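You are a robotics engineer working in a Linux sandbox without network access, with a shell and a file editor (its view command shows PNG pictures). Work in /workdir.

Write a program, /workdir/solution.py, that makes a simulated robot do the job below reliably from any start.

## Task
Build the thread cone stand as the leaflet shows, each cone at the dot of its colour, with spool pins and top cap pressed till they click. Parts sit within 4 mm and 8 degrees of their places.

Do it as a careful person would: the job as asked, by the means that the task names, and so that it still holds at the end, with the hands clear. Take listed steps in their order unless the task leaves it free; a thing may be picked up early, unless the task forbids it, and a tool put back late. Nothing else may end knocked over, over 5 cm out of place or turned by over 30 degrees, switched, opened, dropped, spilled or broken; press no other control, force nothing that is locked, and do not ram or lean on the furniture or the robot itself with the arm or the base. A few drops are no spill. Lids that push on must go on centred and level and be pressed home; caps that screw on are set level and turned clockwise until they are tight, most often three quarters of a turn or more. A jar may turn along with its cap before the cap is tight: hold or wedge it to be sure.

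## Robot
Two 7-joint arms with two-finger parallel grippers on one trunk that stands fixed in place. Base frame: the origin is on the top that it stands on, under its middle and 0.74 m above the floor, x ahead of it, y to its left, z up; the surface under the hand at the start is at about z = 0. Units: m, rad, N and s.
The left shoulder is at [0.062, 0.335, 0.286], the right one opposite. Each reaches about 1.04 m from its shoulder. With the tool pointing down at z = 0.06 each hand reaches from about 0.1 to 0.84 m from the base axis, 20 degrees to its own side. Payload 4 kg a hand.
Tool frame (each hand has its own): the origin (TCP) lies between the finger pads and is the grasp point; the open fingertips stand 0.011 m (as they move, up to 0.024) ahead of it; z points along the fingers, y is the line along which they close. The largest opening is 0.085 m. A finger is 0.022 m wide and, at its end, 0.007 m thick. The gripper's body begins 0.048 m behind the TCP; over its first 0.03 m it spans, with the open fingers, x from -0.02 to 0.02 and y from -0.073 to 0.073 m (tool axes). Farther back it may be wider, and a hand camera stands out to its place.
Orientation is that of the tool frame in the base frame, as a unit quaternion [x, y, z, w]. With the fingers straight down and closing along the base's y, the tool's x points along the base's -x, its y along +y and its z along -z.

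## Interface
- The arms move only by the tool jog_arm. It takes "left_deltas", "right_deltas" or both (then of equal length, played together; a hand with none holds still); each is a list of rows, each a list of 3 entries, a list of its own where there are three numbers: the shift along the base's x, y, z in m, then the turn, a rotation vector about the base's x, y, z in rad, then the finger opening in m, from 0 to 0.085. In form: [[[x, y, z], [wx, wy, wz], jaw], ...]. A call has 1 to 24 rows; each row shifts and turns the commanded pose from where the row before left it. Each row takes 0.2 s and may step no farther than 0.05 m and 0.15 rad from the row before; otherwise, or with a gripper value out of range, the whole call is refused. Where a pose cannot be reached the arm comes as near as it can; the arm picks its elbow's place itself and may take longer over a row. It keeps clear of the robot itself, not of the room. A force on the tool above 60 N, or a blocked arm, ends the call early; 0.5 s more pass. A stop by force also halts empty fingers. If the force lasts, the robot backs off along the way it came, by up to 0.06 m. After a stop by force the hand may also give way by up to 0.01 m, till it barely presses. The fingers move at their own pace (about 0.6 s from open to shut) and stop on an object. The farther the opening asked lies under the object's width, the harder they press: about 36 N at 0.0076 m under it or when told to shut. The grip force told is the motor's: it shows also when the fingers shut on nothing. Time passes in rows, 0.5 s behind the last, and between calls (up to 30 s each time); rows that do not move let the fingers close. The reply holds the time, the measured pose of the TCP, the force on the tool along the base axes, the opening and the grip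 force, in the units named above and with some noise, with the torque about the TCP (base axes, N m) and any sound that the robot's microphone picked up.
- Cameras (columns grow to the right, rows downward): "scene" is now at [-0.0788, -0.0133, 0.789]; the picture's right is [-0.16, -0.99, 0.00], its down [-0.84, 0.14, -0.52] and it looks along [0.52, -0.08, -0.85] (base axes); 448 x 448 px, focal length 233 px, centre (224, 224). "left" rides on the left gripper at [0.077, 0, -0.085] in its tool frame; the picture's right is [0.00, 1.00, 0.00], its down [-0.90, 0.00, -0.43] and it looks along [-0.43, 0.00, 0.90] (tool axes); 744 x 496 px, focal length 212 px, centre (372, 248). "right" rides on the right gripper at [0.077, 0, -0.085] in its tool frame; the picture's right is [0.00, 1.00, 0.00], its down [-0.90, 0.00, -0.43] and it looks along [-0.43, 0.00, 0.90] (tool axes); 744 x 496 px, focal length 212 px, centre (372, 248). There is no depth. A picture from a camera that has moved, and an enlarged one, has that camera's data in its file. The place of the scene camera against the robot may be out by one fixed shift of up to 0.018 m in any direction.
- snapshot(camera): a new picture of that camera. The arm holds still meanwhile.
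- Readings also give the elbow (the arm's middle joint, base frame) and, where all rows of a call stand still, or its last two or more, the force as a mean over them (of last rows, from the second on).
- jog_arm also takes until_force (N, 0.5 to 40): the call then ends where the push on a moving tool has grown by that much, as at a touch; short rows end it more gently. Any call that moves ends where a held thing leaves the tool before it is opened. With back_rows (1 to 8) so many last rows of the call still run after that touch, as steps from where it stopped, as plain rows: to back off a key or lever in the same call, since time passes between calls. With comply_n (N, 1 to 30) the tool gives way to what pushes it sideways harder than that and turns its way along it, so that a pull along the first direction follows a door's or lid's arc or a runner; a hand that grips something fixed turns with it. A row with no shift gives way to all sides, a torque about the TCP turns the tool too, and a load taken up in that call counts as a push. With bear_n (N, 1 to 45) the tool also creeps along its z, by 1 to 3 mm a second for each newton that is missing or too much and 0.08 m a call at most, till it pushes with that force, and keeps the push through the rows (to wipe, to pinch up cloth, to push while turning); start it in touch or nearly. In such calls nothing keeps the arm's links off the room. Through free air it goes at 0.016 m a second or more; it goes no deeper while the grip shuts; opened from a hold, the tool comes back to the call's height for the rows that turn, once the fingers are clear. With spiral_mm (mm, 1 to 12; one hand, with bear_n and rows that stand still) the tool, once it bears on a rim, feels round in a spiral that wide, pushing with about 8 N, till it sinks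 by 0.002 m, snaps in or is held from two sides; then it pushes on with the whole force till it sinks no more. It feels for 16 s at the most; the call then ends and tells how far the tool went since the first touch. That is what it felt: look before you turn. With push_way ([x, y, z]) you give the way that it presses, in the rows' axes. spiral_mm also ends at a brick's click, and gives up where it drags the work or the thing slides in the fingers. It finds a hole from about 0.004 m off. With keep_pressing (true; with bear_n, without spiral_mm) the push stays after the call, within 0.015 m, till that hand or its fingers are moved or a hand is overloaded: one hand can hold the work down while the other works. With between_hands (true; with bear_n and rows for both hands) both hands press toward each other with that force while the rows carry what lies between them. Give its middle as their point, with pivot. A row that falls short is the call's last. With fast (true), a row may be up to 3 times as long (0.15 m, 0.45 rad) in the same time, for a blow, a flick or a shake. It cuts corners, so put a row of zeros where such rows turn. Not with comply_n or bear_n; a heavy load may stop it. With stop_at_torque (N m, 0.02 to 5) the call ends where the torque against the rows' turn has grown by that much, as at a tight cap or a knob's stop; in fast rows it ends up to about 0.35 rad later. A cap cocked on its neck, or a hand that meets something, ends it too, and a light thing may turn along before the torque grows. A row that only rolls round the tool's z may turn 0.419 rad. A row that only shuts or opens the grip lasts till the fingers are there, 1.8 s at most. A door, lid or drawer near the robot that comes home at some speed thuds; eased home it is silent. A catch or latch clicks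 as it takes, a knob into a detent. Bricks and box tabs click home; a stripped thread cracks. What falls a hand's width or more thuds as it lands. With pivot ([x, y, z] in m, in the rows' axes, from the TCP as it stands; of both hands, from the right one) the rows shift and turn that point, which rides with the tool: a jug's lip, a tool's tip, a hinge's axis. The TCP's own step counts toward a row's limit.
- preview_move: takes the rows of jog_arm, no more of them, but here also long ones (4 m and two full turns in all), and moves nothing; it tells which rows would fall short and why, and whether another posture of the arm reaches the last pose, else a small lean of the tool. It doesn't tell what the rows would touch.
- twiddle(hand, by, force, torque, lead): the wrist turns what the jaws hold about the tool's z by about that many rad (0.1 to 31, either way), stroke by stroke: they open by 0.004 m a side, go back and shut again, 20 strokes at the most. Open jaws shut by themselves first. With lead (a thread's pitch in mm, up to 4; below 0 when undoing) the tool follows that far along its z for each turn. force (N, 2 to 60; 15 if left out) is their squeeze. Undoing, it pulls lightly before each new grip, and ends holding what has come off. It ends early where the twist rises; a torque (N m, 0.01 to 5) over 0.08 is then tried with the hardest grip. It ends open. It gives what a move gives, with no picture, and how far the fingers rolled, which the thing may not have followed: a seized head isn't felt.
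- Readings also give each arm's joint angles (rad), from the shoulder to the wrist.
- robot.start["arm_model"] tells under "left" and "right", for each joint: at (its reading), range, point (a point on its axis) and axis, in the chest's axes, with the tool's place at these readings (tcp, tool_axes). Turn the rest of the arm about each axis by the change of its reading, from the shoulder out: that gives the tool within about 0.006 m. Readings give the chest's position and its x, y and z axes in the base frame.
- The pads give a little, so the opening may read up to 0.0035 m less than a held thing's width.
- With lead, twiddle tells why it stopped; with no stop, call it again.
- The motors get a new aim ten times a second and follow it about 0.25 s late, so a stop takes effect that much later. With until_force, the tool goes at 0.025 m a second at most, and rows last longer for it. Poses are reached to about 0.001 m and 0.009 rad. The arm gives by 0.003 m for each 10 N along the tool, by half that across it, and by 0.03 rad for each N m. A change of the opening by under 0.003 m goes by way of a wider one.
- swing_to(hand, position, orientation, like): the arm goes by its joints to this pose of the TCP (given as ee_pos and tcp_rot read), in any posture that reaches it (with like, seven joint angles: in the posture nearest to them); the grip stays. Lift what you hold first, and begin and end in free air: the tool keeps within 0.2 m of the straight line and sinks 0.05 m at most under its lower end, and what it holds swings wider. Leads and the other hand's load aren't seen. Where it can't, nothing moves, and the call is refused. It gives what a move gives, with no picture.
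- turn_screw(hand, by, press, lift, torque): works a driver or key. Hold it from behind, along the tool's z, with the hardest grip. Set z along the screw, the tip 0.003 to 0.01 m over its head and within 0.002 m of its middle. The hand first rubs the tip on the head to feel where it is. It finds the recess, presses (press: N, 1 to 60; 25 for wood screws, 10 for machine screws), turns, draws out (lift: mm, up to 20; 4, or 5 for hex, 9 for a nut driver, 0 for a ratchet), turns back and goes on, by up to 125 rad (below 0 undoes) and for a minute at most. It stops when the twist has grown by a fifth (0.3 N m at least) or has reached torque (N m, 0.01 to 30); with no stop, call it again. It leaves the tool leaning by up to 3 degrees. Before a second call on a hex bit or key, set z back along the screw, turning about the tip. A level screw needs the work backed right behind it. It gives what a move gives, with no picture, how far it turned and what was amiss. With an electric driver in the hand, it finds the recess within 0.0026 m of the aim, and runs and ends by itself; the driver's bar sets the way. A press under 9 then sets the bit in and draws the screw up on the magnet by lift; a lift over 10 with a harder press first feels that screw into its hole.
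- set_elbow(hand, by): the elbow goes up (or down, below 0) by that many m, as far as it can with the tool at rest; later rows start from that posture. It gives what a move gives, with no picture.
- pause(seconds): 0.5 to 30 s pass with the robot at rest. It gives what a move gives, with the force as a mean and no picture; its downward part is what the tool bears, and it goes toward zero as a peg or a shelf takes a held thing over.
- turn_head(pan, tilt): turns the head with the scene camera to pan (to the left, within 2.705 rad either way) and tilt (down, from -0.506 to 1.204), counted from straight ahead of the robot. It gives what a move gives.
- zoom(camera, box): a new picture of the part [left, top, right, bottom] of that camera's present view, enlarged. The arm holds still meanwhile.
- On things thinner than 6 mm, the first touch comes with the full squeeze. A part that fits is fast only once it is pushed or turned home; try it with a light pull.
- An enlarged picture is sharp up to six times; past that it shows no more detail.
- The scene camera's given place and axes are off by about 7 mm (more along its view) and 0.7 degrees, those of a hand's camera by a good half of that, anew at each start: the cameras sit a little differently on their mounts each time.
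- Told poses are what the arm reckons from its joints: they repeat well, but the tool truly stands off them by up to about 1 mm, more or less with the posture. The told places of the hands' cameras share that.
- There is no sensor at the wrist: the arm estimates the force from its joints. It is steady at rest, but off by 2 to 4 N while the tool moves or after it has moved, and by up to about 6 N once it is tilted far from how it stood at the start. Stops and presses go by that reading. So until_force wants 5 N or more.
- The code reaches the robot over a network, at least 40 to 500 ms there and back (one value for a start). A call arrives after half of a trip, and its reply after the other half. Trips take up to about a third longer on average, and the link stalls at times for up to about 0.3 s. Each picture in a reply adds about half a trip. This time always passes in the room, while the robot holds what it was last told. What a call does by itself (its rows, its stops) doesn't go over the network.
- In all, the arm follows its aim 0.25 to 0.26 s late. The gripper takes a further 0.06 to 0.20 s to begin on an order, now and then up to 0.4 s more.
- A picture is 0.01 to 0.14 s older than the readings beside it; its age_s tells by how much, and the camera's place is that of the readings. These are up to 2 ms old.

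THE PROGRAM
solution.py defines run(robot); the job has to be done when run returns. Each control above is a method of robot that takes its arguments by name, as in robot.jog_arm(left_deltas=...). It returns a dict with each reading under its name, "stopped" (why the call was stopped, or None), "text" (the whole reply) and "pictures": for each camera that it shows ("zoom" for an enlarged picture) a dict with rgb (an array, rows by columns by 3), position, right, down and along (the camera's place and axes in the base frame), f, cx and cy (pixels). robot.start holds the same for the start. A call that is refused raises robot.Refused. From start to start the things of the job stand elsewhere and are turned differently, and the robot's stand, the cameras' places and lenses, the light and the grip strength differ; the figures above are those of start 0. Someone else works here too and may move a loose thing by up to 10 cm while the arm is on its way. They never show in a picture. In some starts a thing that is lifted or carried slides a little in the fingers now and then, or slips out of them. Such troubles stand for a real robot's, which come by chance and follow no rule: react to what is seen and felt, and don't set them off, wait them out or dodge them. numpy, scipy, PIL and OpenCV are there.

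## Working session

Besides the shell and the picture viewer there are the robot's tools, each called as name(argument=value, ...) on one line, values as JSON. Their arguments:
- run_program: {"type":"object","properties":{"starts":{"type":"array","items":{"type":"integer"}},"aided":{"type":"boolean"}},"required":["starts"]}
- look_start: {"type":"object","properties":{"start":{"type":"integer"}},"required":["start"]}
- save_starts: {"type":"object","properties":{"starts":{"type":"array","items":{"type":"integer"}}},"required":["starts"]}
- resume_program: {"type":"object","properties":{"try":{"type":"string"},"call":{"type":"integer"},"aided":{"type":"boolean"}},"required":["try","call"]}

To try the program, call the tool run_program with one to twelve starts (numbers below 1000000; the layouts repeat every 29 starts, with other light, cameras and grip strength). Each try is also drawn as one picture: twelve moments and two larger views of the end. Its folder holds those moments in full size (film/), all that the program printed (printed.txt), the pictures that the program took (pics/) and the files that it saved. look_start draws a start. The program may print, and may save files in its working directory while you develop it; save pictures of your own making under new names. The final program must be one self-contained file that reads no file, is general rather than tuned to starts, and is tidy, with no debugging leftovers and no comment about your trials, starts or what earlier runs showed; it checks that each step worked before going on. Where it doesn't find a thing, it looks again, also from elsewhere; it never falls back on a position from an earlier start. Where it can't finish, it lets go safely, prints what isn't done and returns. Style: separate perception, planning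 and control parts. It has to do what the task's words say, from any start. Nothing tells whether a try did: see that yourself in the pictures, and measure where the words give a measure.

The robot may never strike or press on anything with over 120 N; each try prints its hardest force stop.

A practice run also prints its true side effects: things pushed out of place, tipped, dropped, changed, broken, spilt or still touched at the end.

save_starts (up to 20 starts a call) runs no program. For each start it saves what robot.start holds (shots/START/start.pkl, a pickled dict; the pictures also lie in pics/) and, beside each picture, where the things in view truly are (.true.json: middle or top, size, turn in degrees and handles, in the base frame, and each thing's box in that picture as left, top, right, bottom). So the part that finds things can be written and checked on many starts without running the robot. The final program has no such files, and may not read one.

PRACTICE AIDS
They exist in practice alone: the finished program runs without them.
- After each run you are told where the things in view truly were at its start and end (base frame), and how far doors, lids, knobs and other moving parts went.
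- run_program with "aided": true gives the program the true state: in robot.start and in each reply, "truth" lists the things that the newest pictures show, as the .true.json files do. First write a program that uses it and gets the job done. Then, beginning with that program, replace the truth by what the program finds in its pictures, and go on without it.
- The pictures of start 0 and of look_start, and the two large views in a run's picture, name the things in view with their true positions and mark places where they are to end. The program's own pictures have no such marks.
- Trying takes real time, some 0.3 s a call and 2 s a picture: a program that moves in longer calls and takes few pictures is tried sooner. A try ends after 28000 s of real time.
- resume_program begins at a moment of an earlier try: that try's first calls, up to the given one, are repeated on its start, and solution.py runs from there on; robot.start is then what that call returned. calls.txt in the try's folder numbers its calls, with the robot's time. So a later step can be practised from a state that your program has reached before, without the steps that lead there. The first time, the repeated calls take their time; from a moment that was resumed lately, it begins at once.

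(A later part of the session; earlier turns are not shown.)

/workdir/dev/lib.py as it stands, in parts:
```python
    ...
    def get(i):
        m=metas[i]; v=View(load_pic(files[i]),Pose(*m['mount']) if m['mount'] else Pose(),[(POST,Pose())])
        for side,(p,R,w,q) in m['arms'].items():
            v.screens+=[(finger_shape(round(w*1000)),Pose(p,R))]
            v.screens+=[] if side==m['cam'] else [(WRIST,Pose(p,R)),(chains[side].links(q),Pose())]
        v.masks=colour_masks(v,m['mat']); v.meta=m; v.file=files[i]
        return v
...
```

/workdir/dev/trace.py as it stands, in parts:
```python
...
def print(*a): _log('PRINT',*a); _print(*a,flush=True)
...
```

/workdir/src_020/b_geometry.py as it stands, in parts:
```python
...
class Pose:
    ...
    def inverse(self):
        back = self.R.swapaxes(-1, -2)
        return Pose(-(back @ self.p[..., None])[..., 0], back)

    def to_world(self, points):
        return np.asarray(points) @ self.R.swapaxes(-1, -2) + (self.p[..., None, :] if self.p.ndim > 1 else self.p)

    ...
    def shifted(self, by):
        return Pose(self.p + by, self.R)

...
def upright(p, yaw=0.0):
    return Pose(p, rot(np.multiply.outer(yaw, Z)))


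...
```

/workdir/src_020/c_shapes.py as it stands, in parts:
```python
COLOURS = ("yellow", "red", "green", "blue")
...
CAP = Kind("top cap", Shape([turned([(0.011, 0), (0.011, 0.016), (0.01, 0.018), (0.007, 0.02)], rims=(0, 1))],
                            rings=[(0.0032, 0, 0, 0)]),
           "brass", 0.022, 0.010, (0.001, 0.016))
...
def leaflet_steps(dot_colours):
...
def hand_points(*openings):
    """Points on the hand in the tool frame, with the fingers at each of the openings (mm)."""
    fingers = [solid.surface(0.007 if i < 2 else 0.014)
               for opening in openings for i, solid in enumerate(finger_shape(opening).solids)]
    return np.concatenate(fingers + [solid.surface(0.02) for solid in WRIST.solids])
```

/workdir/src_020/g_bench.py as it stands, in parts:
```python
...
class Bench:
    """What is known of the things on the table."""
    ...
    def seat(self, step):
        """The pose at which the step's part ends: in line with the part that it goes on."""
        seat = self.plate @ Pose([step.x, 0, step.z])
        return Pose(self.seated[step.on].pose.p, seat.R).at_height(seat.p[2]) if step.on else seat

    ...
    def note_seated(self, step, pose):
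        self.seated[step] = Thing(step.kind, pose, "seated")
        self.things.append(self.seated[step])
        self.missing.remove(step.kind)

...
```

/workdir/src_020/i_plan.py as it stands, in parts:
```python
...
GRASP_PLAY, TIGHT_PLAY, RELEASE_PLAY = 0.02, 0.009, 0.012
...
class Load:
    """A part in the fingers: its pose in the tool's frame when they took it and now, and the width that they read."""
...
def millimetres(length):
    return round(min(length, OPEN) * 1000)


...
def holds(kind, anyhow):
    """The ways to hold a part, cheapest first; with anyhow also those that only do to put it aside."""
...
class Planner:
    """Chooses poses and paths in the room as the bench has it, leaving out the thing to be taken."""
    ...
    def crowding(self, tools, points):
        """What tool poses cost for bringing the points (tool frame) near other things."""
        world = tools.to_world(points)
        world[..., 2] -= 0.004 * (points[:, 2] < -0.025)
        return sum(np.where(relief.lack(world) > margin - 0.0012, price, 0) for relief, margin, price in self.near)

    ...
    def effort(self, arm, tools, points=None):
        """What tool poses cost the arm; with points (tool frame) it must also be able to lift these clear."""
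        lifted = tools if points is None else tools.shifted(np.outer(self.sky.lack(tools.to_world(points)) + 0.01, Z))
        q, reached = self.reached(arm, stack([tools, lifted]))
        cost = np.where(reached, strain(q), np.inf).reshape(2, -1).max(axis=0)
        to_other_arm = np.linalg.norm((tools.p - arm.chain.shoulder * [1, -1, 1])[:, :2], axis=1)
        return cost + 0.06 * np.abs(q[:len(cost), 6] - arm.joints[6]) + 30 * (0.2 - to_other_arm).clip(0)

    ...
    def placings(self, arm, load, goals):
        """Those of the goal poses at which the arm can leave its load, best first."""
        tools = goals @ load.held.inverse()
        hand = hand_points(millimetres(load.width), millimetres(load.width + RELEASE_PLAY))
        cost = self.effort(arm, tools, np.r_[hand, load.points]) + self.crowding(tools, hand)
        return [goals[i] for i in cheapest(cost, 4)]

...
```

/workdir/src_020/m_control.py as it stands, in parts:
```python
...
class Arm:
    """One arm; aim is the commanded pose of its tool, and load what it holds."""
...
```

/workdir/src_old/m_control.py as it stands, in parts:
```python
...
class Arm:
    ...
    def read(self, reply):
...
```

```bash
cd /workdir; cat > dev/t9.py <<'E'
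exec(open('/workdir/dev/lib.py').read())
d=pickle.load(open('/workdir/runs/020_start9/start.pkl','rb')); d['text']=d.get('text',''); d['stopped']=None
class R: start=d
arm=Arm(R,'right')
bench=Bench(upright(np.array([0.3557,-0.0214,0]),-1.569),upright(np.array([0.3308,-0.0205,0.006]),-1.5696))
arm.wall_gap=bench.wall_gap
steps=leaflet_steps(list(COLOURS))
for s in steps[:-1]: bench.note_seated(s,bench.seat(s))
hold=[h for h in holds(CAP,False) if np.allclose(h.pose.p*1000,[-4.8,0,27.4],atol=0.1)][0]
print(hold.cost,hold.pitch)
pl=Planner(bench)
goals=bench.seat(steps[-1])@CAP.symmetries
for dz in (-0.002,-0.001,-0.0005,0,0.0005,0.001,0.002):
  for w in (0.022,):
    held=hold.pose.shifted(dz*Z).inverse()
    load=Load(CAP,held,held,w)
    tools=goals@held.inverse(); hand=hand_points(millimetres(w),millimetres(w+RELEASE_PLAY))
    print(dz,pl.crowding(tools,hand).min(),pl.effort(arm,tools,np.r_[hand,load.points]).min(),len(pl.placings(arm,load,goals)),tools[0].to_world(hand)[:,2].min()-goals.p[0,2])
E
python3 dev/t9.py
```

```text
1.409469017716154 0.6108652381980153
-0.002 inf 0.0886276741589677 0 -0.0006019464917781381
-0.001 inf 0.08870462402141693 0 0.0003980535082218628
-0.0005 inf 0.0889157487122377 0 0.0008980535082218077
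0 0.7 0.08913144328169556 4 0.0013980535082218637
0.0005 0.7 0.0893516540120269 4 0.0018980535082218086
0.001 0.7 0.0895763273730496 4 0.0023980535082218646
0.002 0.7 0.08955370884997269 4 0.0033980535082218655
```

```bash
cd /workdir; cat dev/ed.py; python3 dev/odd.py 020_start7 | cut -c1-200 | tail -90
```

```text
def sub(path,a,b,cnt=1):
    path='/workdir/'+path; s=open(path).read(); assert a in s,(path,a); open(path,'w').write(s.replace(a,b,cnt))
def between(path,a,b,new):
    """replaces from the start of a up to the start of b"""
    path='/workdir/'+path; s=open(path).read(); i=s.index(a); j=s.index(b,i+1) if b else len(s); open(path,'w').write(s[:i]+new+s[j:])
##### 020_start7
  [83s c57] survey cpu 14.1 board [0.3551 0.0291 0. ] -1.566 scene [31.6 43.8 16.6] ['yellow cone', 'red cone', 'green cone', 'blue cone']
[237s c129] == STEP spool pin 0.118
  [274s c148] feel 6 True [0.4 -0.1 11. ] F [-0.4, 2.3, 1.4]
[368s c197] == STEP cone holder 0.048
  [393s c212] held v54 d [-0. 0.4 3. ] rot [0.2 0.1 0. ] sup 0.75
[404s c217] == STEP cone holder 0.118
  [431s c231] jog_arm {} ['heard: thud', 'stopped in row 13 (left hand): the held thing left the tool; the commanded pose is now the measured one']
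  [434s c233] PRINT Trouble: the cone holder slipped out of the fingers.
[434s c233] == STEP cone holder 0.118
  [436s c236] view_of [0.29 0.19 0.01] v60
  [490s c268] forget guide bar(0.240,0.030,0.011 T0 r0.64) ghost
  [495s c271] view_of [0.38 0.03 0.01] v73
   [0.34 -0.01 0.03] v74   [0.33 0.07 0.03] v75   [0.34 -0.09 0.03] v76  [540s c293] forget guide bar(0.265,0.631,0.005 T0 r0.49)
  [548s c297] view_of [0.38 0.03 0.01] v78
   [0.34 -0.01 0.03] v79   [0.33 0.07 0.03] v80   [0.34 -0.09 0.03] v81  [601s c326] forget guide bar(0.273,0.629,0.005 T0 r0.50)
  [610s c330] view_of [0.38 0.03 0.01] v83
   [0.34 -0.01 0.03] v84   [0.33 0.07 0.03] v85   [0.34 -0.09 0.03] v86  [656s c353] forget guide bar(0.269,0.628,0.005 T0 r0.50)
  [663s c356] view_of [0.38 0.03 0.01] v88
   [0.34 -0.01 0.03] v89   [0.33 0.07 0.03] v90   [0.34 -0.09 0.03] v91  [708s c377] forget guide bar(0.266,0.629,0.005 T0 r0.49)
  [714s c380] view_of [0.38 0.03 0.01] v93
   [0.34 -0.01 0.03] v94   [0.33 0.07 0.03] v95   [0.34 -0.09 0.03] v96  [770s c411] forget guide bar(0.266,0.633,0.005 T0 r0.49)
  [777s c414] view_of [0.38 0.03 0.01] v98
   [0.34 -0.01 0.03] v99   [0.33 0.07 0.03] v100   [0.34 -0.09 0.03] v101  [824s c437] forget guide bar(0.279,0.629,0.005 T0 r0.52)
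  [831s c441] view_of [0.38 0.03 0.01] v103
   [0.34 -0.01 0.03] v104   [0.33 0.07 0.03] v105   [0.34 -0.09 0.03] v106  [876s c463] forget guide bar(0.259,0.629,0.005 T0 r0.48)
  [883s c466] view_of [0.38 0.03 0.01] v108
   [0.34 -0.01 0.03] v109   [0.33 0.07 0.03] v110   [0.34 -0.09 0.03] v111  [939s c496] forget guide bar(0.261,0.629,0.005 T0 r0.48)
  [948s c501] view_of [0.38 0.03 0.01] v113
   [0.34 -0.01 0.03] v114   [0.33 0.07 0.03] v115   [0.34 -0.09 0.03] v116  [997s c525] forget guide bar(0.265,0.627,0.005 T0 r0.48)
  [1003s c528] view_of [0.38 0.03 0.01] v118
   [0.34 -0.01 0.03] v119   [0.33 0.07 0.03] v120   [0.34 -0.09 0.03] v121  [1053s c554] forget guide bar(0.263,0.627,0.005 T0 r0.47)
  [1059s c557] view_of [0.38 0.03 0.01] v123
   [0.34 -0.01 0.03] v124   [0.33 0.07 0.03] v125   [0.34 -0.09 0.03] v126  [1109s c581] forget guide bar(0.270,0.628,0.005 T0 r0.50)
  [1109s c581] PRINT Trouble: the guide bar was not picked up.
  [1116s c584] view_of [0.38 0.03 0.01] v128
   [0.34 -0.01 0.03] v129   [0.33 0.07 0.03] v130   [0.34 -0.09 0.03] v131  [1169s c612] forget guide bar(0.272,0.628,0.005 T0 r0.49)
  [1178s c617] view_of [0.38 0.03 0.01] v133
   [0.34 -0.01 0.03] v134   [0.33 0.07 0.03] v135   [0.34 -0.09 0.03] v136  [1231s c644] forget guide bar(0.272,0.627,0.005 T0 r0.51)
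  [1237s c647] view_of [0.38 0.03 0.01] v138
   [0.34 -0.01 0.03] v139   [0.33 0.07 0.03] v140   [0.34 -0.09 0.03] v141  [1285s c670] forget guide bar(0.271,0.628,0.005 T0 r0.51)
  [1291s c673] view_of [0.38 0.03 0.01] v143
   [0.34 -0.01 0.03] v144   [0.33 0.07 0.03] v145   [0.34 -0.09 0.03] v146  [1341s c697] forget guide bar(0.274,0.628,0.005 T0 r0.51)
  [1350s c702] view_of [0.38 0.03 0.01] v148
   [0.34 -0.01 0.03] v149   [0.33 0.07 0.03] v150   [0.34 -0.09 0.03] v151  [1401s c729] forget guide bar(0.273,0.627,0.005 T0 r0.52)
  [1409s c733] view_of [0.38 0.03 0.01] v153
   [0.34 -0.01 0.03] v154   [0.33 0.07 0.03] v155   [0.34 -0.09 0.03] v156  [1454s c754] forget guide bar(0.272,0.628,0.005 T0 r0.50)
  [1460s c757] view_of [0.38 0.03 0.01] v158
   [0.34 -0.01 0.03] v159   [0.33 0.07 0.03] v160   [0.34 -0.09 0.03] v161  [1509s c780] forget guide bar(0.265,0.631,0.005 T0 r0.48)
  [1518s c785] view_of [0.38 0.03 0.01] v163
   [0.34 -0.01 0.03] v164   [0.33 0.07 0.03] v165   [0.34 -0.09 0.03] v166  [1564s c807] forget guide bar(0.270,0.631,0.005 T0 r0.49)
  [1570s c810] view_of [0.38 0.03 0.01] v168
   [0.34 -0.01 0.03] v169   [0.33 0.07 0.03] v170   [0.34 -0.09 0.03] v171  [1616s c832] forget guide bar(0.263,0.630,0.005 T0 r0.48)
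  [1623s c835] view_of [0.38 0.03 0.01] v173
   [0.34 -0.01 0.03] v174   [0.33 0.07 0.03] v175   [0.34 -0.09 0.03] v176  [1671s c858] forget guide bar(0.268,0.628,0.005 T0 r0.48)
  [1679s c862] view_of [0.38 0.03 0.01] v178
   [0.34 -0.01 0.03] v179   [0.33 0.07 0.03] v180   [0.34 -0.09 0.03] v181  [1727s c885] forget guide bar(0.275,0.627,0.005 T0 r0.52)
  [1734s c888] view_of [0.38 0.03 0.01] v183
   [0.34 -0.01 0.03] v184   [0.33 0.07 0.03] v185   [0.34 -0.09 0.03] v186  [1782s c911] forget guide bar(0.273,0.626,0.005 T0 r0.52)
  [1782s c911] PRINT Trouble: the guide bar was not picked up.
[1782s c911] == STEP yellow cone -0.118
  [1804s c922] forget mast joiner(0.242,0.025,0.030 T0 r0.63)
  [1804s c922] take False width 0.0683 q [0.4 0.4 0.4 2. -0.2 0.8 0.4]
  [1810s c925] view_of [0.26 0.03 0.01] v191
  [1830s c936] held v194 d [1.2 -0.7 4.2] rot [-0.1 0. 0. ] sup 0.81
[2017s c1032] == STEP mast joiner 0
  [2049s c1049] feel 6 True [0.8 -0.6 20.9] F [2.9, -1.1, 0.3]
[2225s c1133] == REVIEW
  [2237s c1139] PRINT The stand is built.
  [2237s c1139] end, cpu 197
```

```bash
cd /workdir; awk '/\[46[0-9]s|\[47[0-9]s|\[48[0-9]s|\[49[0-9]s|\[5[0-4][0-9]s/' runs/020_start7/log.txt | cut -c1-200; grep -n "things:" runs/020_start7/log.txt | cut -c1-900; awk '/\[178[0-9]s|\[179[0-9]s|\[18[0-3][0-9]s/' runs/020_start7/log.txt | cut -c1-200; grep -A12 "STEP guide" runs/020_start7/log.txt | cut -c1-200; cat dev/fits.py; cat src/f_parts.py src/e_colour.py
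```

```text
[460s c251]    held v65 d [ 0.1  0.  -0.2] rot [ 0.2  0.1 -0.1] sup 0.75
[460s c251]    fit sight_in spool pin v65 d [ 0.4 -0.9  0. ] rot [-0.   0.1  0. ] sup 0.70 shown 0.48
[468s c253]    feel 6 True [-0.5  0.  -0.3] F [-0.3, 1.1, 0.9]
[468s c253]   slide_in True q [ 0.9  0.9 -0.2  1.4  0.2  1.1 -0.1]
[471s c256]    fit confirm cone holder v66 d [-0.3  0.1 -0.4] rot [ 0.3 -0.1 -0. ] sup 0.52 shown 0.85
[471s c256]   choose guide bar(0.241,0.031,0.011 T0 r0.72)  left cost 4.4 pitch 0 tooltilt 0 open 0.036 hold [35.   0.  25.7] STAGE cpu 0.8
[471s c256]   look left [0.241 0.031 0.011]
[478s c260]   inspected v68 guide bar(0.240,0.030,0.011 T0 r0.72) cpu 0.5
[478s c260]   look left [0.24  0.03  0.011]
[484s c264]   inspected v70 guide bar(0.240,0.030,0.011 T0 r0.63) cpu 0.4
[484s c264]   look left [0.24  0.03  0.011]
[490s c268]   inspected v72 guide bar(0.240,0.030,0.011 T0 r0.64) cpu 0.7
[490s c268]   forget guide bar(0.240,0.030,0.011 T0 r0.64) ghost
[495s c271]   view_of [0.38 0.03 0.01] v73
[498s c274]   view_of [ 0.34 -0.01  0.03] v74
[501s c277]   view_of [0.33 0.07 0.03] v75
[501s c277]   park left
[522s c286]   view_of [ 0.34 -0.09  0.03] v76
[522s c286]   choose guide bar(0.265,0.631,0.005 T0 r0.49)  left cost 1.1 pitch 12 tooltilt 12 open 0.042 hold [-4.8  0.  27.5] STAGE cpu 4.0
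[522s c286]   look left [0.265 0.631 0.005]
[522s c286]   park right
[540s c293]   forget guide bar(0.265,0.631,0.005 T0 r0.49) 
[548s c297]   view_of [0.38 0.03 0.01] v78
24:[83s c57] things: guide bar(0.241,0.031,0.011 T0 r0.72) blue cone(0.487,0.238,0.062 T0 r0.72) green cone(0.413,0.325,0.062 T0 r0.80) red cone(0.340,-0.370,0.056 T0 r0.81) yellow cone(0.431,-0.293,0.062 T0 r0.80) cone holder(0.261,0.365,0.024 T95 r0.71) cone holder(0.330,0.359,0.023 T0 r0.86) top cap(0.198,-0.211,0.017 T90 r0.76) mast joiner(0.116,0.233,0.024 T0 r0.76) cone holder(0.171,-0.009,0.023 T0 r0.73) cone holder(0.112,-0.170,0.017 T0 r0.75) mast joiner(0.242,0.025,0.030 T0 r0.63)
[1782s c911]   forget guide bar(0.273,0.626,0.005 T0 r0.52) 
[1782s c911] PRINT Trouble: the guide bar was not picked up.
[1782s c911] == STEP yellow cone -0.118
[1782s c911]   choose yellow cone(0.431,-0.293,0.062 T0 r0.80)  right cost 0.4 pitch 0 tooltilt 0 open 0.068 hold [ 0.   0.  92.3]  cpu 1.0
[1782s c911]   look right [ 0.431 -0.293  0.06 ]
[1782s c911]   park left
[1798s c919]   inspected v189 yellow cone(0.431,-0.290,0.062 T0 r0.82) cpu 0.3
[1798s c919]   choose yellow cone(0.431,-0.290,0.062 T0 r0.82) insp right cost 0.0 pitch 0 tooltilt 0 open 0.068 hold [ 0.   0.  92.3]  cpu 0.7
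[1804s c922]   forget mast joiner(0.242,0.025,0.030 T0 r0.63) 
[1804s c922]   take False width 0.0683 q [ 0.4  0.4  0.4  2.  -0.2  0.8  0.4]
[1810s c925]   view_of [0.26 0.03 0.01] v191
[1810s c925]   choose yellow cone(0.431,-0.290,0.062 T0 r0.82) insp right cost 0.0 pitch 0 tooltilt 0 open 0.068 hold [ 0.   0.  92.3]  cpu 0.8
[1815s c929]    fit refit yellow cone v193 d [-0.1  0.2 -0.3] rot [ 0.1 -0.1  0. ] sup 0.81 shown 1.00
[1825s c933]   take True width 0.0473 q [ 0.5  0.4  0.5  2.  -0.3  0.8 -0.3]
[1830s c936]    held v194 d [ 1.2 -0.7  4.2] rot [-0.1  0.   0. ] sup 0.81
[1830s c936]    fit sight_in spool pin v194 d [1.6 1.3 0. ] rot [ 0.   0.1 -0. ] sup 0.70 shown 0.44
[1839s c938]    feel 6 True [-0.1  0.  -0.5] F [-0.1, 1.5, -0.2]
[1839s c938]   slide_in True q [ 1.1  0.7  0.1  1.4 -0.   1.  -0.2]
[2112s c1080] == STEP guide bar 0
[2112s c1080]   choose guide bar(0.241,0.031,0.011 T0 r0.73)  right cost 4.1 pitch 0 tooltilt 0 open 0.042 hold [ 0.   0.  25.7]  cpu 0.3
[2112s c1080]   look right [0.241 0.031 0.011]
[2112s c1080]   park left
[2131s c1088]   inspected v230 guide bar(0.241,0.031,0.011 T0 r0.70) cpu 0.6
[2131s c1088]   choose guide bar(0.241,0.031,0.011 T0 r0.70) insp right cost 3.8 pitch 0 tooltilt 0 open 0.042 hold [ 0.   0.  25.7]  cpu 0.3
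[2136s c1092]    fit refit guide bar v232 d [-0.5  0.3 -0.2] rot [ 0. -0.  0.] sup 0.85 shown 0.99
[2145s c1096]   take True width 0.022 q [ 0.8  0.6 -0.4  2.   0.4  0.6  0. ]
[2149s c1099]    held v233 d [-0.5 -0.1  0.8] rot [ 0.  -0.4 -0. ] sup 0.83
[2149s c1099]    fit sight_in upper mast v233 d [0.  1.5 0. ] rot [-0.   0.1 -0.2] sup 0.64 shown 0.82
[2162s c1102]    feel 6 True [0.3 0.5 0. ] F [-0.8, -0.5, 1.2]
[2162s c1102]   slide_in True q [ 0.6  0.4 -0.5  1.6  0.2  1.2  0.4]
[2165s c1105]    fit confirm guide bar v234 d [0.1 0.5 0.1] rot [-0.1 -0.  -0. ] sup 0.81 shown 0.99
"""usage: fits.py RUN v1 v2 ... : shows the logged fits of these views (blue: start, green: result)"""
from lib import *
get,metas,fits=run_views(sys.argv[1])
S={x.name:x.shape for x in [PIN,LOWER_MAST,UPPER_MAST]+LOOSE_PARTS}; S.update(plate=PLATE,board=BOARD,peg=BAR_WITH_PEG)
ims=[]
for a in sys.argv[2:]:
    n=int(a.rstrip('r')); v=get(n); img=v.rgb.copy()
    for f in fits:
        if f[0]==n and not a.endswith('r'): draw(v,[(S[f[2]],Pose(f[5],f[6]))],img)
    cv2.putText(img,str(n),(5,22),0,0.7,(255,255,0),2); ims.append(img)
k=len(ims); montage(ims,min(k,2) if k<5 else 3,'/workdir/m1.png',1.0 if k<5 else 0.67)
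@functools.lru_cache(maxsize=None)
def attitudes(kind):
    """The orientations in which a part may rest on a level top, standing ones first."""
    step = min(0.4, 0.6 * kind.width / kind.shape.radius)

    def all_round(span):
        return upright(np.zeros(3), compass(int(np.ceil(span / step)), span))

    ways = [all_round(2 * np.pi / kind.turns)]
    if kind is not BAR:
        ways.append(all_round(np.pi if kind.two_ended else 2 * np.pi) @ Pose(R=rot(Y * (np.pi / 2 + kind.slope))))
    if kind in (HOLDER, CAP):
        ways.append(Pose(R=rot(np.pi * Y)))
    return stack(ways).R


def resting(shape, turn, middle, ground):
    """The pose of a shape that is let down onto the ground with its middle over a spot."""
    pose = Pose(middle - turn @ shape.middle, turn)
    return pose.shifted(np.multiply.outer(ground.lack(pose.to_world(shape.surface)), Z))


def ways_to_rest(shape, pose, ground):
    """Poses near a level one, each with how far its tilt may be off: level, and tipped over an edge."""
    middle, corners = pose.to_world(shape.middle), pose.to_world(shape.corners)
    levels = np.unique(ground.under(middle + circle(0.004, 0, 8)).round(3))
    feet = (pose.to_world(shape.surface)[:, None] + circle(0.004, 0, 4)).reshape(-1, 3) * [1, 1, 0]
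    rise = ground.under(feet) - levels[0]
    edge = rise.max() > 0.002
    ways = [(pose.shifted((level - corners[:, 2].min()) * Z), 0.015 if edge else 0.004) for level in levels]
    if edge and rise.min() < 0.002:
        uphill = unit(feet[rise > 0.002].mean(axis=0) - feet[rise < 0.002].mean(axis=0))
        least = min(0.3, rise.max() / np.ptp(corners @ uphill))
        ways += [(resting(shape, rot(angle * np.cross(uphill, Z)) @ pose.R, middle, ground), 0.3 * least)
                 for angle in (1.1 * least, 1.7 * least)]
    return ways


def end_for_end(kind, pose):
    """The poses for which a lying slim part may be mistaken: turned round, or moved along by its thin end."""
    both = pose, pose.turned_about(pose.to_world(kind.shape.middle), rot(np.pi * Z))
    return [way.shifted(shift * way.axis) for way in both for shift in (-0.012, 0, 0.012)]


def coloured(kind, turn):
    """The corners of what shows a part's colour: standing steel mirrors the table, except on top."""
    shape = kind.shape
    if kind.slim and abs(turn[2, 2]) > 0.8:
        return shape.corners[(shape.corners - shape.middle)[:, 2] * turn[2, 2] > 0.25 * shape.height]
    return shape.solids[0].corners


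def match_colour(view, kind, pose, reach):
    """How well the part's colour fills its outline and ends there, 1 at best, and the pose, moved by
    up to reach, at which it does."""
    body = pose.to_world(coloured(kind, pose.R))
    middle = body.mean(axis=0)
    scale = view.scale(middle)
    shrink = min(1.0, (14 if reach else 28) / (scale * kind.width))
    corners = view.project(body) * shrink
    rim, slack = int(np.ceil(0.22 * kind.width * scale * shrink)), int(reach * scale * shrink)
    origin = np.floor(corners.min(axis=0)) - rim - 1
    size = (corners.max(axis=0) - origin).astype(int) + rim + 3
    if size.max() > 600:
        return 0.0, pose

    def silhouette(points):
        hull = cv2.convexHull(np.rint((view.project(points) * shrink - origin) * 16).astype(np.int32))
        return cv2.fillConvexPoly(np.zeros(size[::-1], np.float32), hull, 1, shift=4)

    inside = silhouette(body)
    border = cv2.dilate(inside, cv2.getStructuringElement(cv2.MORPH_ELLIPSE, (2 * rim + 1,) * 2)) - inside
    for other in (pose.to_world(solid.corners) for solid in kind.shape.solids[1:]):
        if view.scale(other).mean() > 1.03 * scale and not kind.slim:
            inside *= 1 - 0.95 * silhouette(other)
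    patch = cv2.warpAffine(colour_evidence(view, kind.material), np.c_[np.eye(2) * shrink, slack - origin],
                           tuple((size + 2 * slack).tolist()), borderValue=0.5)
    scores = cv2.matchTemplate(patch, inside / inside.sum() - border / border.sum(), cv2.TM_CCORR)
    _, score, _, place = cv2.minMaxLoc(scores)
    moved = view.on_level(view.project(middle) + (np.array(place) - slack) / shrink, middle[2])
    return score, pose.shifted(moved - middle)


def colour_evidence(view, material):
    return np.where(view.blind, 0.5, view.masks[material]).astype(np.float32)


def colour_patches(view, kind, wanted):
    """The middle pixels of the part-sized patches of its colour, at places that wanted lets pass."""
    pixels = np.argwhere((view.masks[kind.material] & ~view.blind)[::3, ::3])[:, ::-1] * 3
    spots = view.on_level(pixels, MAT_TOP + min(kind.shape.height / 2, kind.width))
    keep = wanted(spots) & (view.scale(spots) * kind.width > 5.5)
    pixels, spots = pixels[keep], spots[keep]
    radius = min(kind.shape.radius, 2 * kind.width) if kind.slim else kind.shape.radius
    for _ in range(150):
        if not len(spots):
            break
        near = np.linalg.norm(spots - spots[0], axis=1) < 2.2 * radius
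        middle = spots[near].mean(axis=0)
        near = np.linalg.norm(spots - middle, axis=1) < 1.4 * radius
        if 9 * near.sum() > 0.25 * (view.scale(middle) * kind.width) ** 2:
            yield pixels[near].mean(axis=0)
        near[0] = True
        pixels, spots = pixels[~near], spots[~near]


# A part as one view has it: the rating is 1 at best, and scale is the view's in pixels per metre.
Sighting = namedtuple("Sighting", "pose rating scale")


def fit_part(view, kind, guess, ways, screens):
    """The best sighting that comes of the ways in which a part may rest where the view has the guess."""
    best, pixel = Sighting(guess, 0.0, 0.0), view.project(guess.to_world(kind.shape.middle))
    for pose, tilt in ways:
        middle = pose.to_world(kind.shape.middle)
        pose, scale = pose.shifted(view.on_level(pixel, middle[2]) - middle), view.scale(middle)
        shift = 0.001 + 0.03 * max(kind.width, kind.shape.radius) + 1 / scale
        spin = 0.12 * (not kind.round) if abs(pose.axis[2]) > 0.8 and kind is not BAR else min(0.12, 0.2 * kind.width / kind.shape.radius)
        fit = fit_shape(kind.shape, pose, [view], [shift, shift, 0, tilt, tilt, spin], screens=screens)
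        rating = (fit.support * min(1, fit.shown / 0.5) + match_colour(view, kind, fit.pose, 0)[0]) / 2
        rating -= 0.03 * (pose.tilt > 0.8) + 0.015 * (tilt > 0.015)
        if rating > best.rating:
            best = Sighting(fit.pose, rating, scale)
    return best


def sight_parts(view, kind, ground, screens, wanted, tries=3):
    """The sightings of a kind of part that lies loose in the view."""
    sightings = []
    for pixel in colour_patches(view, kind, wanted):
        matches = []
        for turn in attitudes(kind):
            centre = coloured(kind, turn).mean(axis=0)
            height = -((kind.shape.corners - centre) @ turn[2]).min()
            height += ground.under(view.on_level(pixel, MAT_TOP + height))
            pose = Pose(view.on_level(pixel, height) - turn @ centre, turn)
            matches.append(match_colour(view, kind, pose, 0.7 * kind.shape.radius))
        order = sorted(range(len(matches)), key=lambda i: -matches[i][0])
        if matches[order[0]][0] > 0.3:
            chosen = order[:tries] + [0] * (kind.round and 0 not in order[:tries])
            sighting = max((fit_part(view, kind, matches[i][1], ways_to_rest(kind.shape, matches[i][1], ground), screens)
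                            for i in chosen), key=lambda s: s.rating)
            if sighting.rating > 0.38 and wanted(sighting.pose.to_world([kind.shape.middle]))[0]:
                sightings.append(sighting)
    return sightings


def mat_colour(rgb):
    """The pink mat's colour in a picture, or None where too little of it shows."""
    colour = cv2.blur(rgb, (3, 3))[::2, ::2].astype(np.float32) + 4
    red, green, blue = np.log(colour).transpose(2, 0, 1)
    magenta = red + blue - 2 * green
    pink = (magenta > 0.2) & (magenta < 0.52) & (red - blue > 0) & (red - blue < 0.47) & (colour[..., 0] > 55)
    pink = cv2.erode(pink.astype(np.uint8), np.ones((3, 3), np.uint8)) > 0
    if pink.mean() < 0.01:
        return None
    colour = colour[pink]
    light = colour.sum(axis=1)
    return np.median(colour[light >= np.percentile(light, 40)], axis=0)


def colour_masks(view, reference):
    """Sorts the pixels by material; colours count relative to the mat's, which cancels the cast."""
    tone = np.log((cv2.GaussianBlur(view.rgb.astype(np.float32), (0, 0), 0.8) + 4) / reference)
    light, red, blue = tone.mean(axis=2), tone[..., 0] - tone[..., 1], tone[..., 2] - tone[..., 1]
    neutral = (red > -0.42) & (red < -0.11) & (np.abs(blue) < 0.13)
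    return {
        "mat": (np.abs(red) < 0.13) & (np.abs(blue) < 0.11) & (light > -0.7),
        "yellow": (blue < -0.58) & (np.abs(red + 0.03) < 0.14),
        "red": (red > 0.3) & (blue > -0.22),
        "green": (red < -0.48) & (blue < -0.2),
        "blue": (red < -0.25) & (blue > 0.2),
        "brass": (blue < -0.42) & (red > -0.23) & (red < 0.4) & (light > -1.3),
        "grey": neutral & (blue - red > 0.12) & (light > -0.85) & (light < 0.12),
        "black": (light < -0.5) & (red > -0.5) & (red < 0) & (np.abs(blue) < 0.2),
        "steel": narrow_or_bright(view, neutral, light),
    }


def narrow_or_bright(view, mask, light):
    """What is left of a mask without its broad, evenly lit areas."""
    size = int(np.clip(0.024 * view.scale(view.on_level(view.centre, 0.0)), 5, 120)) | 1
    broad = cv2.morphologyEx(mask.astype(np.uint8), cv2.MORPH_OPEN, cv2.getStructuringElement(cv2.MORPH_ELLIPSE, (size, size)))
    around_it = cv2.medianBlur((light * 50 + 150).clip(0, 255).astype(np.uint8), size) / 50 - 3
    return mask & ((cv2.dilate(broad, np.ones((3, 3), np.uint8)) == 0) | (light > around_it + 0.2))


def seen_area(view, pixel, area, z):
    """The level area at height z that so many pixels cover."""
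    middle, right, below = view.on_level(pixel + np.array([[0, 0], [1, 0], [0, 1]]), z)
    return area * abs(np.cross(right - middle, below - middle)[2])


def find_dots(view, colour):
    """The places of the patches that have the colour and the size of a dot on the plate."""
    top = MAT_TOP + PLATE_TOP
    _, _, stats, centres = cv2.connectedComponentsWithStats(view.masks[colour].astype(np.uint8))
    return [view.on_level(centre, top) for centre, area in zip(centres[1:], stats[1:, cv2.CC_STAT_AREA])
            if area >= 4 and 0.3 < seen_area(view, centre, area, top) / (np.pi * DOT_RADIUS ** 2) < 2.6][:12]


def find_plate(view):
    """The plate's pose and the colours of its dots in the order of HOLES_X, or None."""
    best = None
    for row in map(np.array, itertools.product(*(find_dots(view, colour) for colour in COLOURS))):
        middle = row.mean(axis=0)
        along = unit(row[np.linalg.norm(row - middle, axis=1).argmax()] - middle)
        order = np.argsort((row - middle) @ along)
        if np.abs(row[order] - middle - np.outer(HOLES_X, along)).max() > 0.008:
            continue
        for sign in (1, -1):
            pose = upright(middle - PLATE_TOP * Z, np.arctan2(sign * along[1], sign * along[0]))
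            pose = pose.shifted(-DOTS_Y * pose.R[:, 1])
            fit = fit_shape(PLATE, pose, [view], [0.004, 0.004, 0.005, 0, 0, 0.01])
            if fit.support > 0.35 and (best is None or fit.support > best[0].support):
                best = fit, [COLOURS[i] for i in order[::sign]]
    return best and (best[0].pose.at_height(MAT_TOP), best[1])


def find_board(view, plate):
    """The pose of the board that the plate stands on, from the outline of its mat, or None."""
    mat = cv2.morphologyEx((view.masks["mat"] & ~view.blind).astype(np.uint8), cv2.MORPH_OPEN, np.ones((3, 3)))
    spots = view.on_level(np.argwhere(mat)[:, ::-1], MAT_TOP)
    spots = spots[np.linalg.norm(spots - plate.p, axis=1) < 0.6]
    if len(spots) < 500:
        return None
    best = None
    for yaw in plate.yaw + np.linspace(-0.3, 0.3, 13):
        local, middle, count = upright(plate.p, yaw).to_local(spots), np.zeros(3), 0
        for axis, half in enumerate(MAT_HALF):
            shifts = np.arange(-0.15, 0.15, 0.004)
            ordered = np.sort(local[:, axis])
            inside = np.searchsorted(ordered, shifts + half) - np.searchsorted(ordered, shifts - half)
            middle[axis], count = shifts[inside > 0.997 * inside.max()].mean(), count + inside.max()
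        if best is None or count > best[0]:
            best = count, (upright(plate.p, yaw) @ Pose(middle)).at_height(0)
    fit = fit_shape(BOARD, best[1], [view], [0.012, 0.012, 0.008, 0.01, 0.01, 0.03], screens=[(PLATE, plate)])
    return fit.pose if fit.support > 0.2 else None


def calibrate(views, plate):
    """A hand camera's true place on its mount and the plate's pose, from views of the plate."""
    marks = np.array([(x, y, PLATE_TOP) for x in HOLES_X for y in (0, DOTS_Y)])
    seen = []
    for view in views:
        fit = fit_shape(PLATE, plate, [view], [0.005, 0.005, 0.005, 0.005, 0.005, 0.02])
        fit = fit_shape(PLATE, fit.pose, [view], [0.001, 0.001, 0.001, 0.01, 0.01, 0.005])
        if fit.support > 0.4 and fit.shown > 0.5:
            seen.append((view, view.project(fit.pose.to_world(marks))))
    if len(seen) < 3:
        return None

    def poses(x):
        return Pose(x[:3], rot(x[3:6])), upright(plate.p + [x[6], x[7], 0], plate.yaw + x[8])

    def misfit(x):
        mount, base = poses(x)
        slack = x[9:].reshape(-1, 6)
        errors = [x[:3] / 0.004, x[3:6] / 0.008, (slack / ([0.0003] * 3 + [0.0008] * 3)).ravel()]
        for (view, pixels), give in zip(seen, slack):
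            q = (view.told @ mount @ Pose(give[:3], rot(give[3:]))).to_local(base.to_world(marks))
            errors.append((view.centre + view.f * q[:, :2] / q[:, 2:] - pixels).ravel() / 0.2)
        return np.concatenate(errors)

    solution = least_squares(misfit, np.zeros(9 + 6 * len(seen)), x_scale=0.001)
    return poses(solution.x) if solution.cost < 60 * len(seen) else None
```

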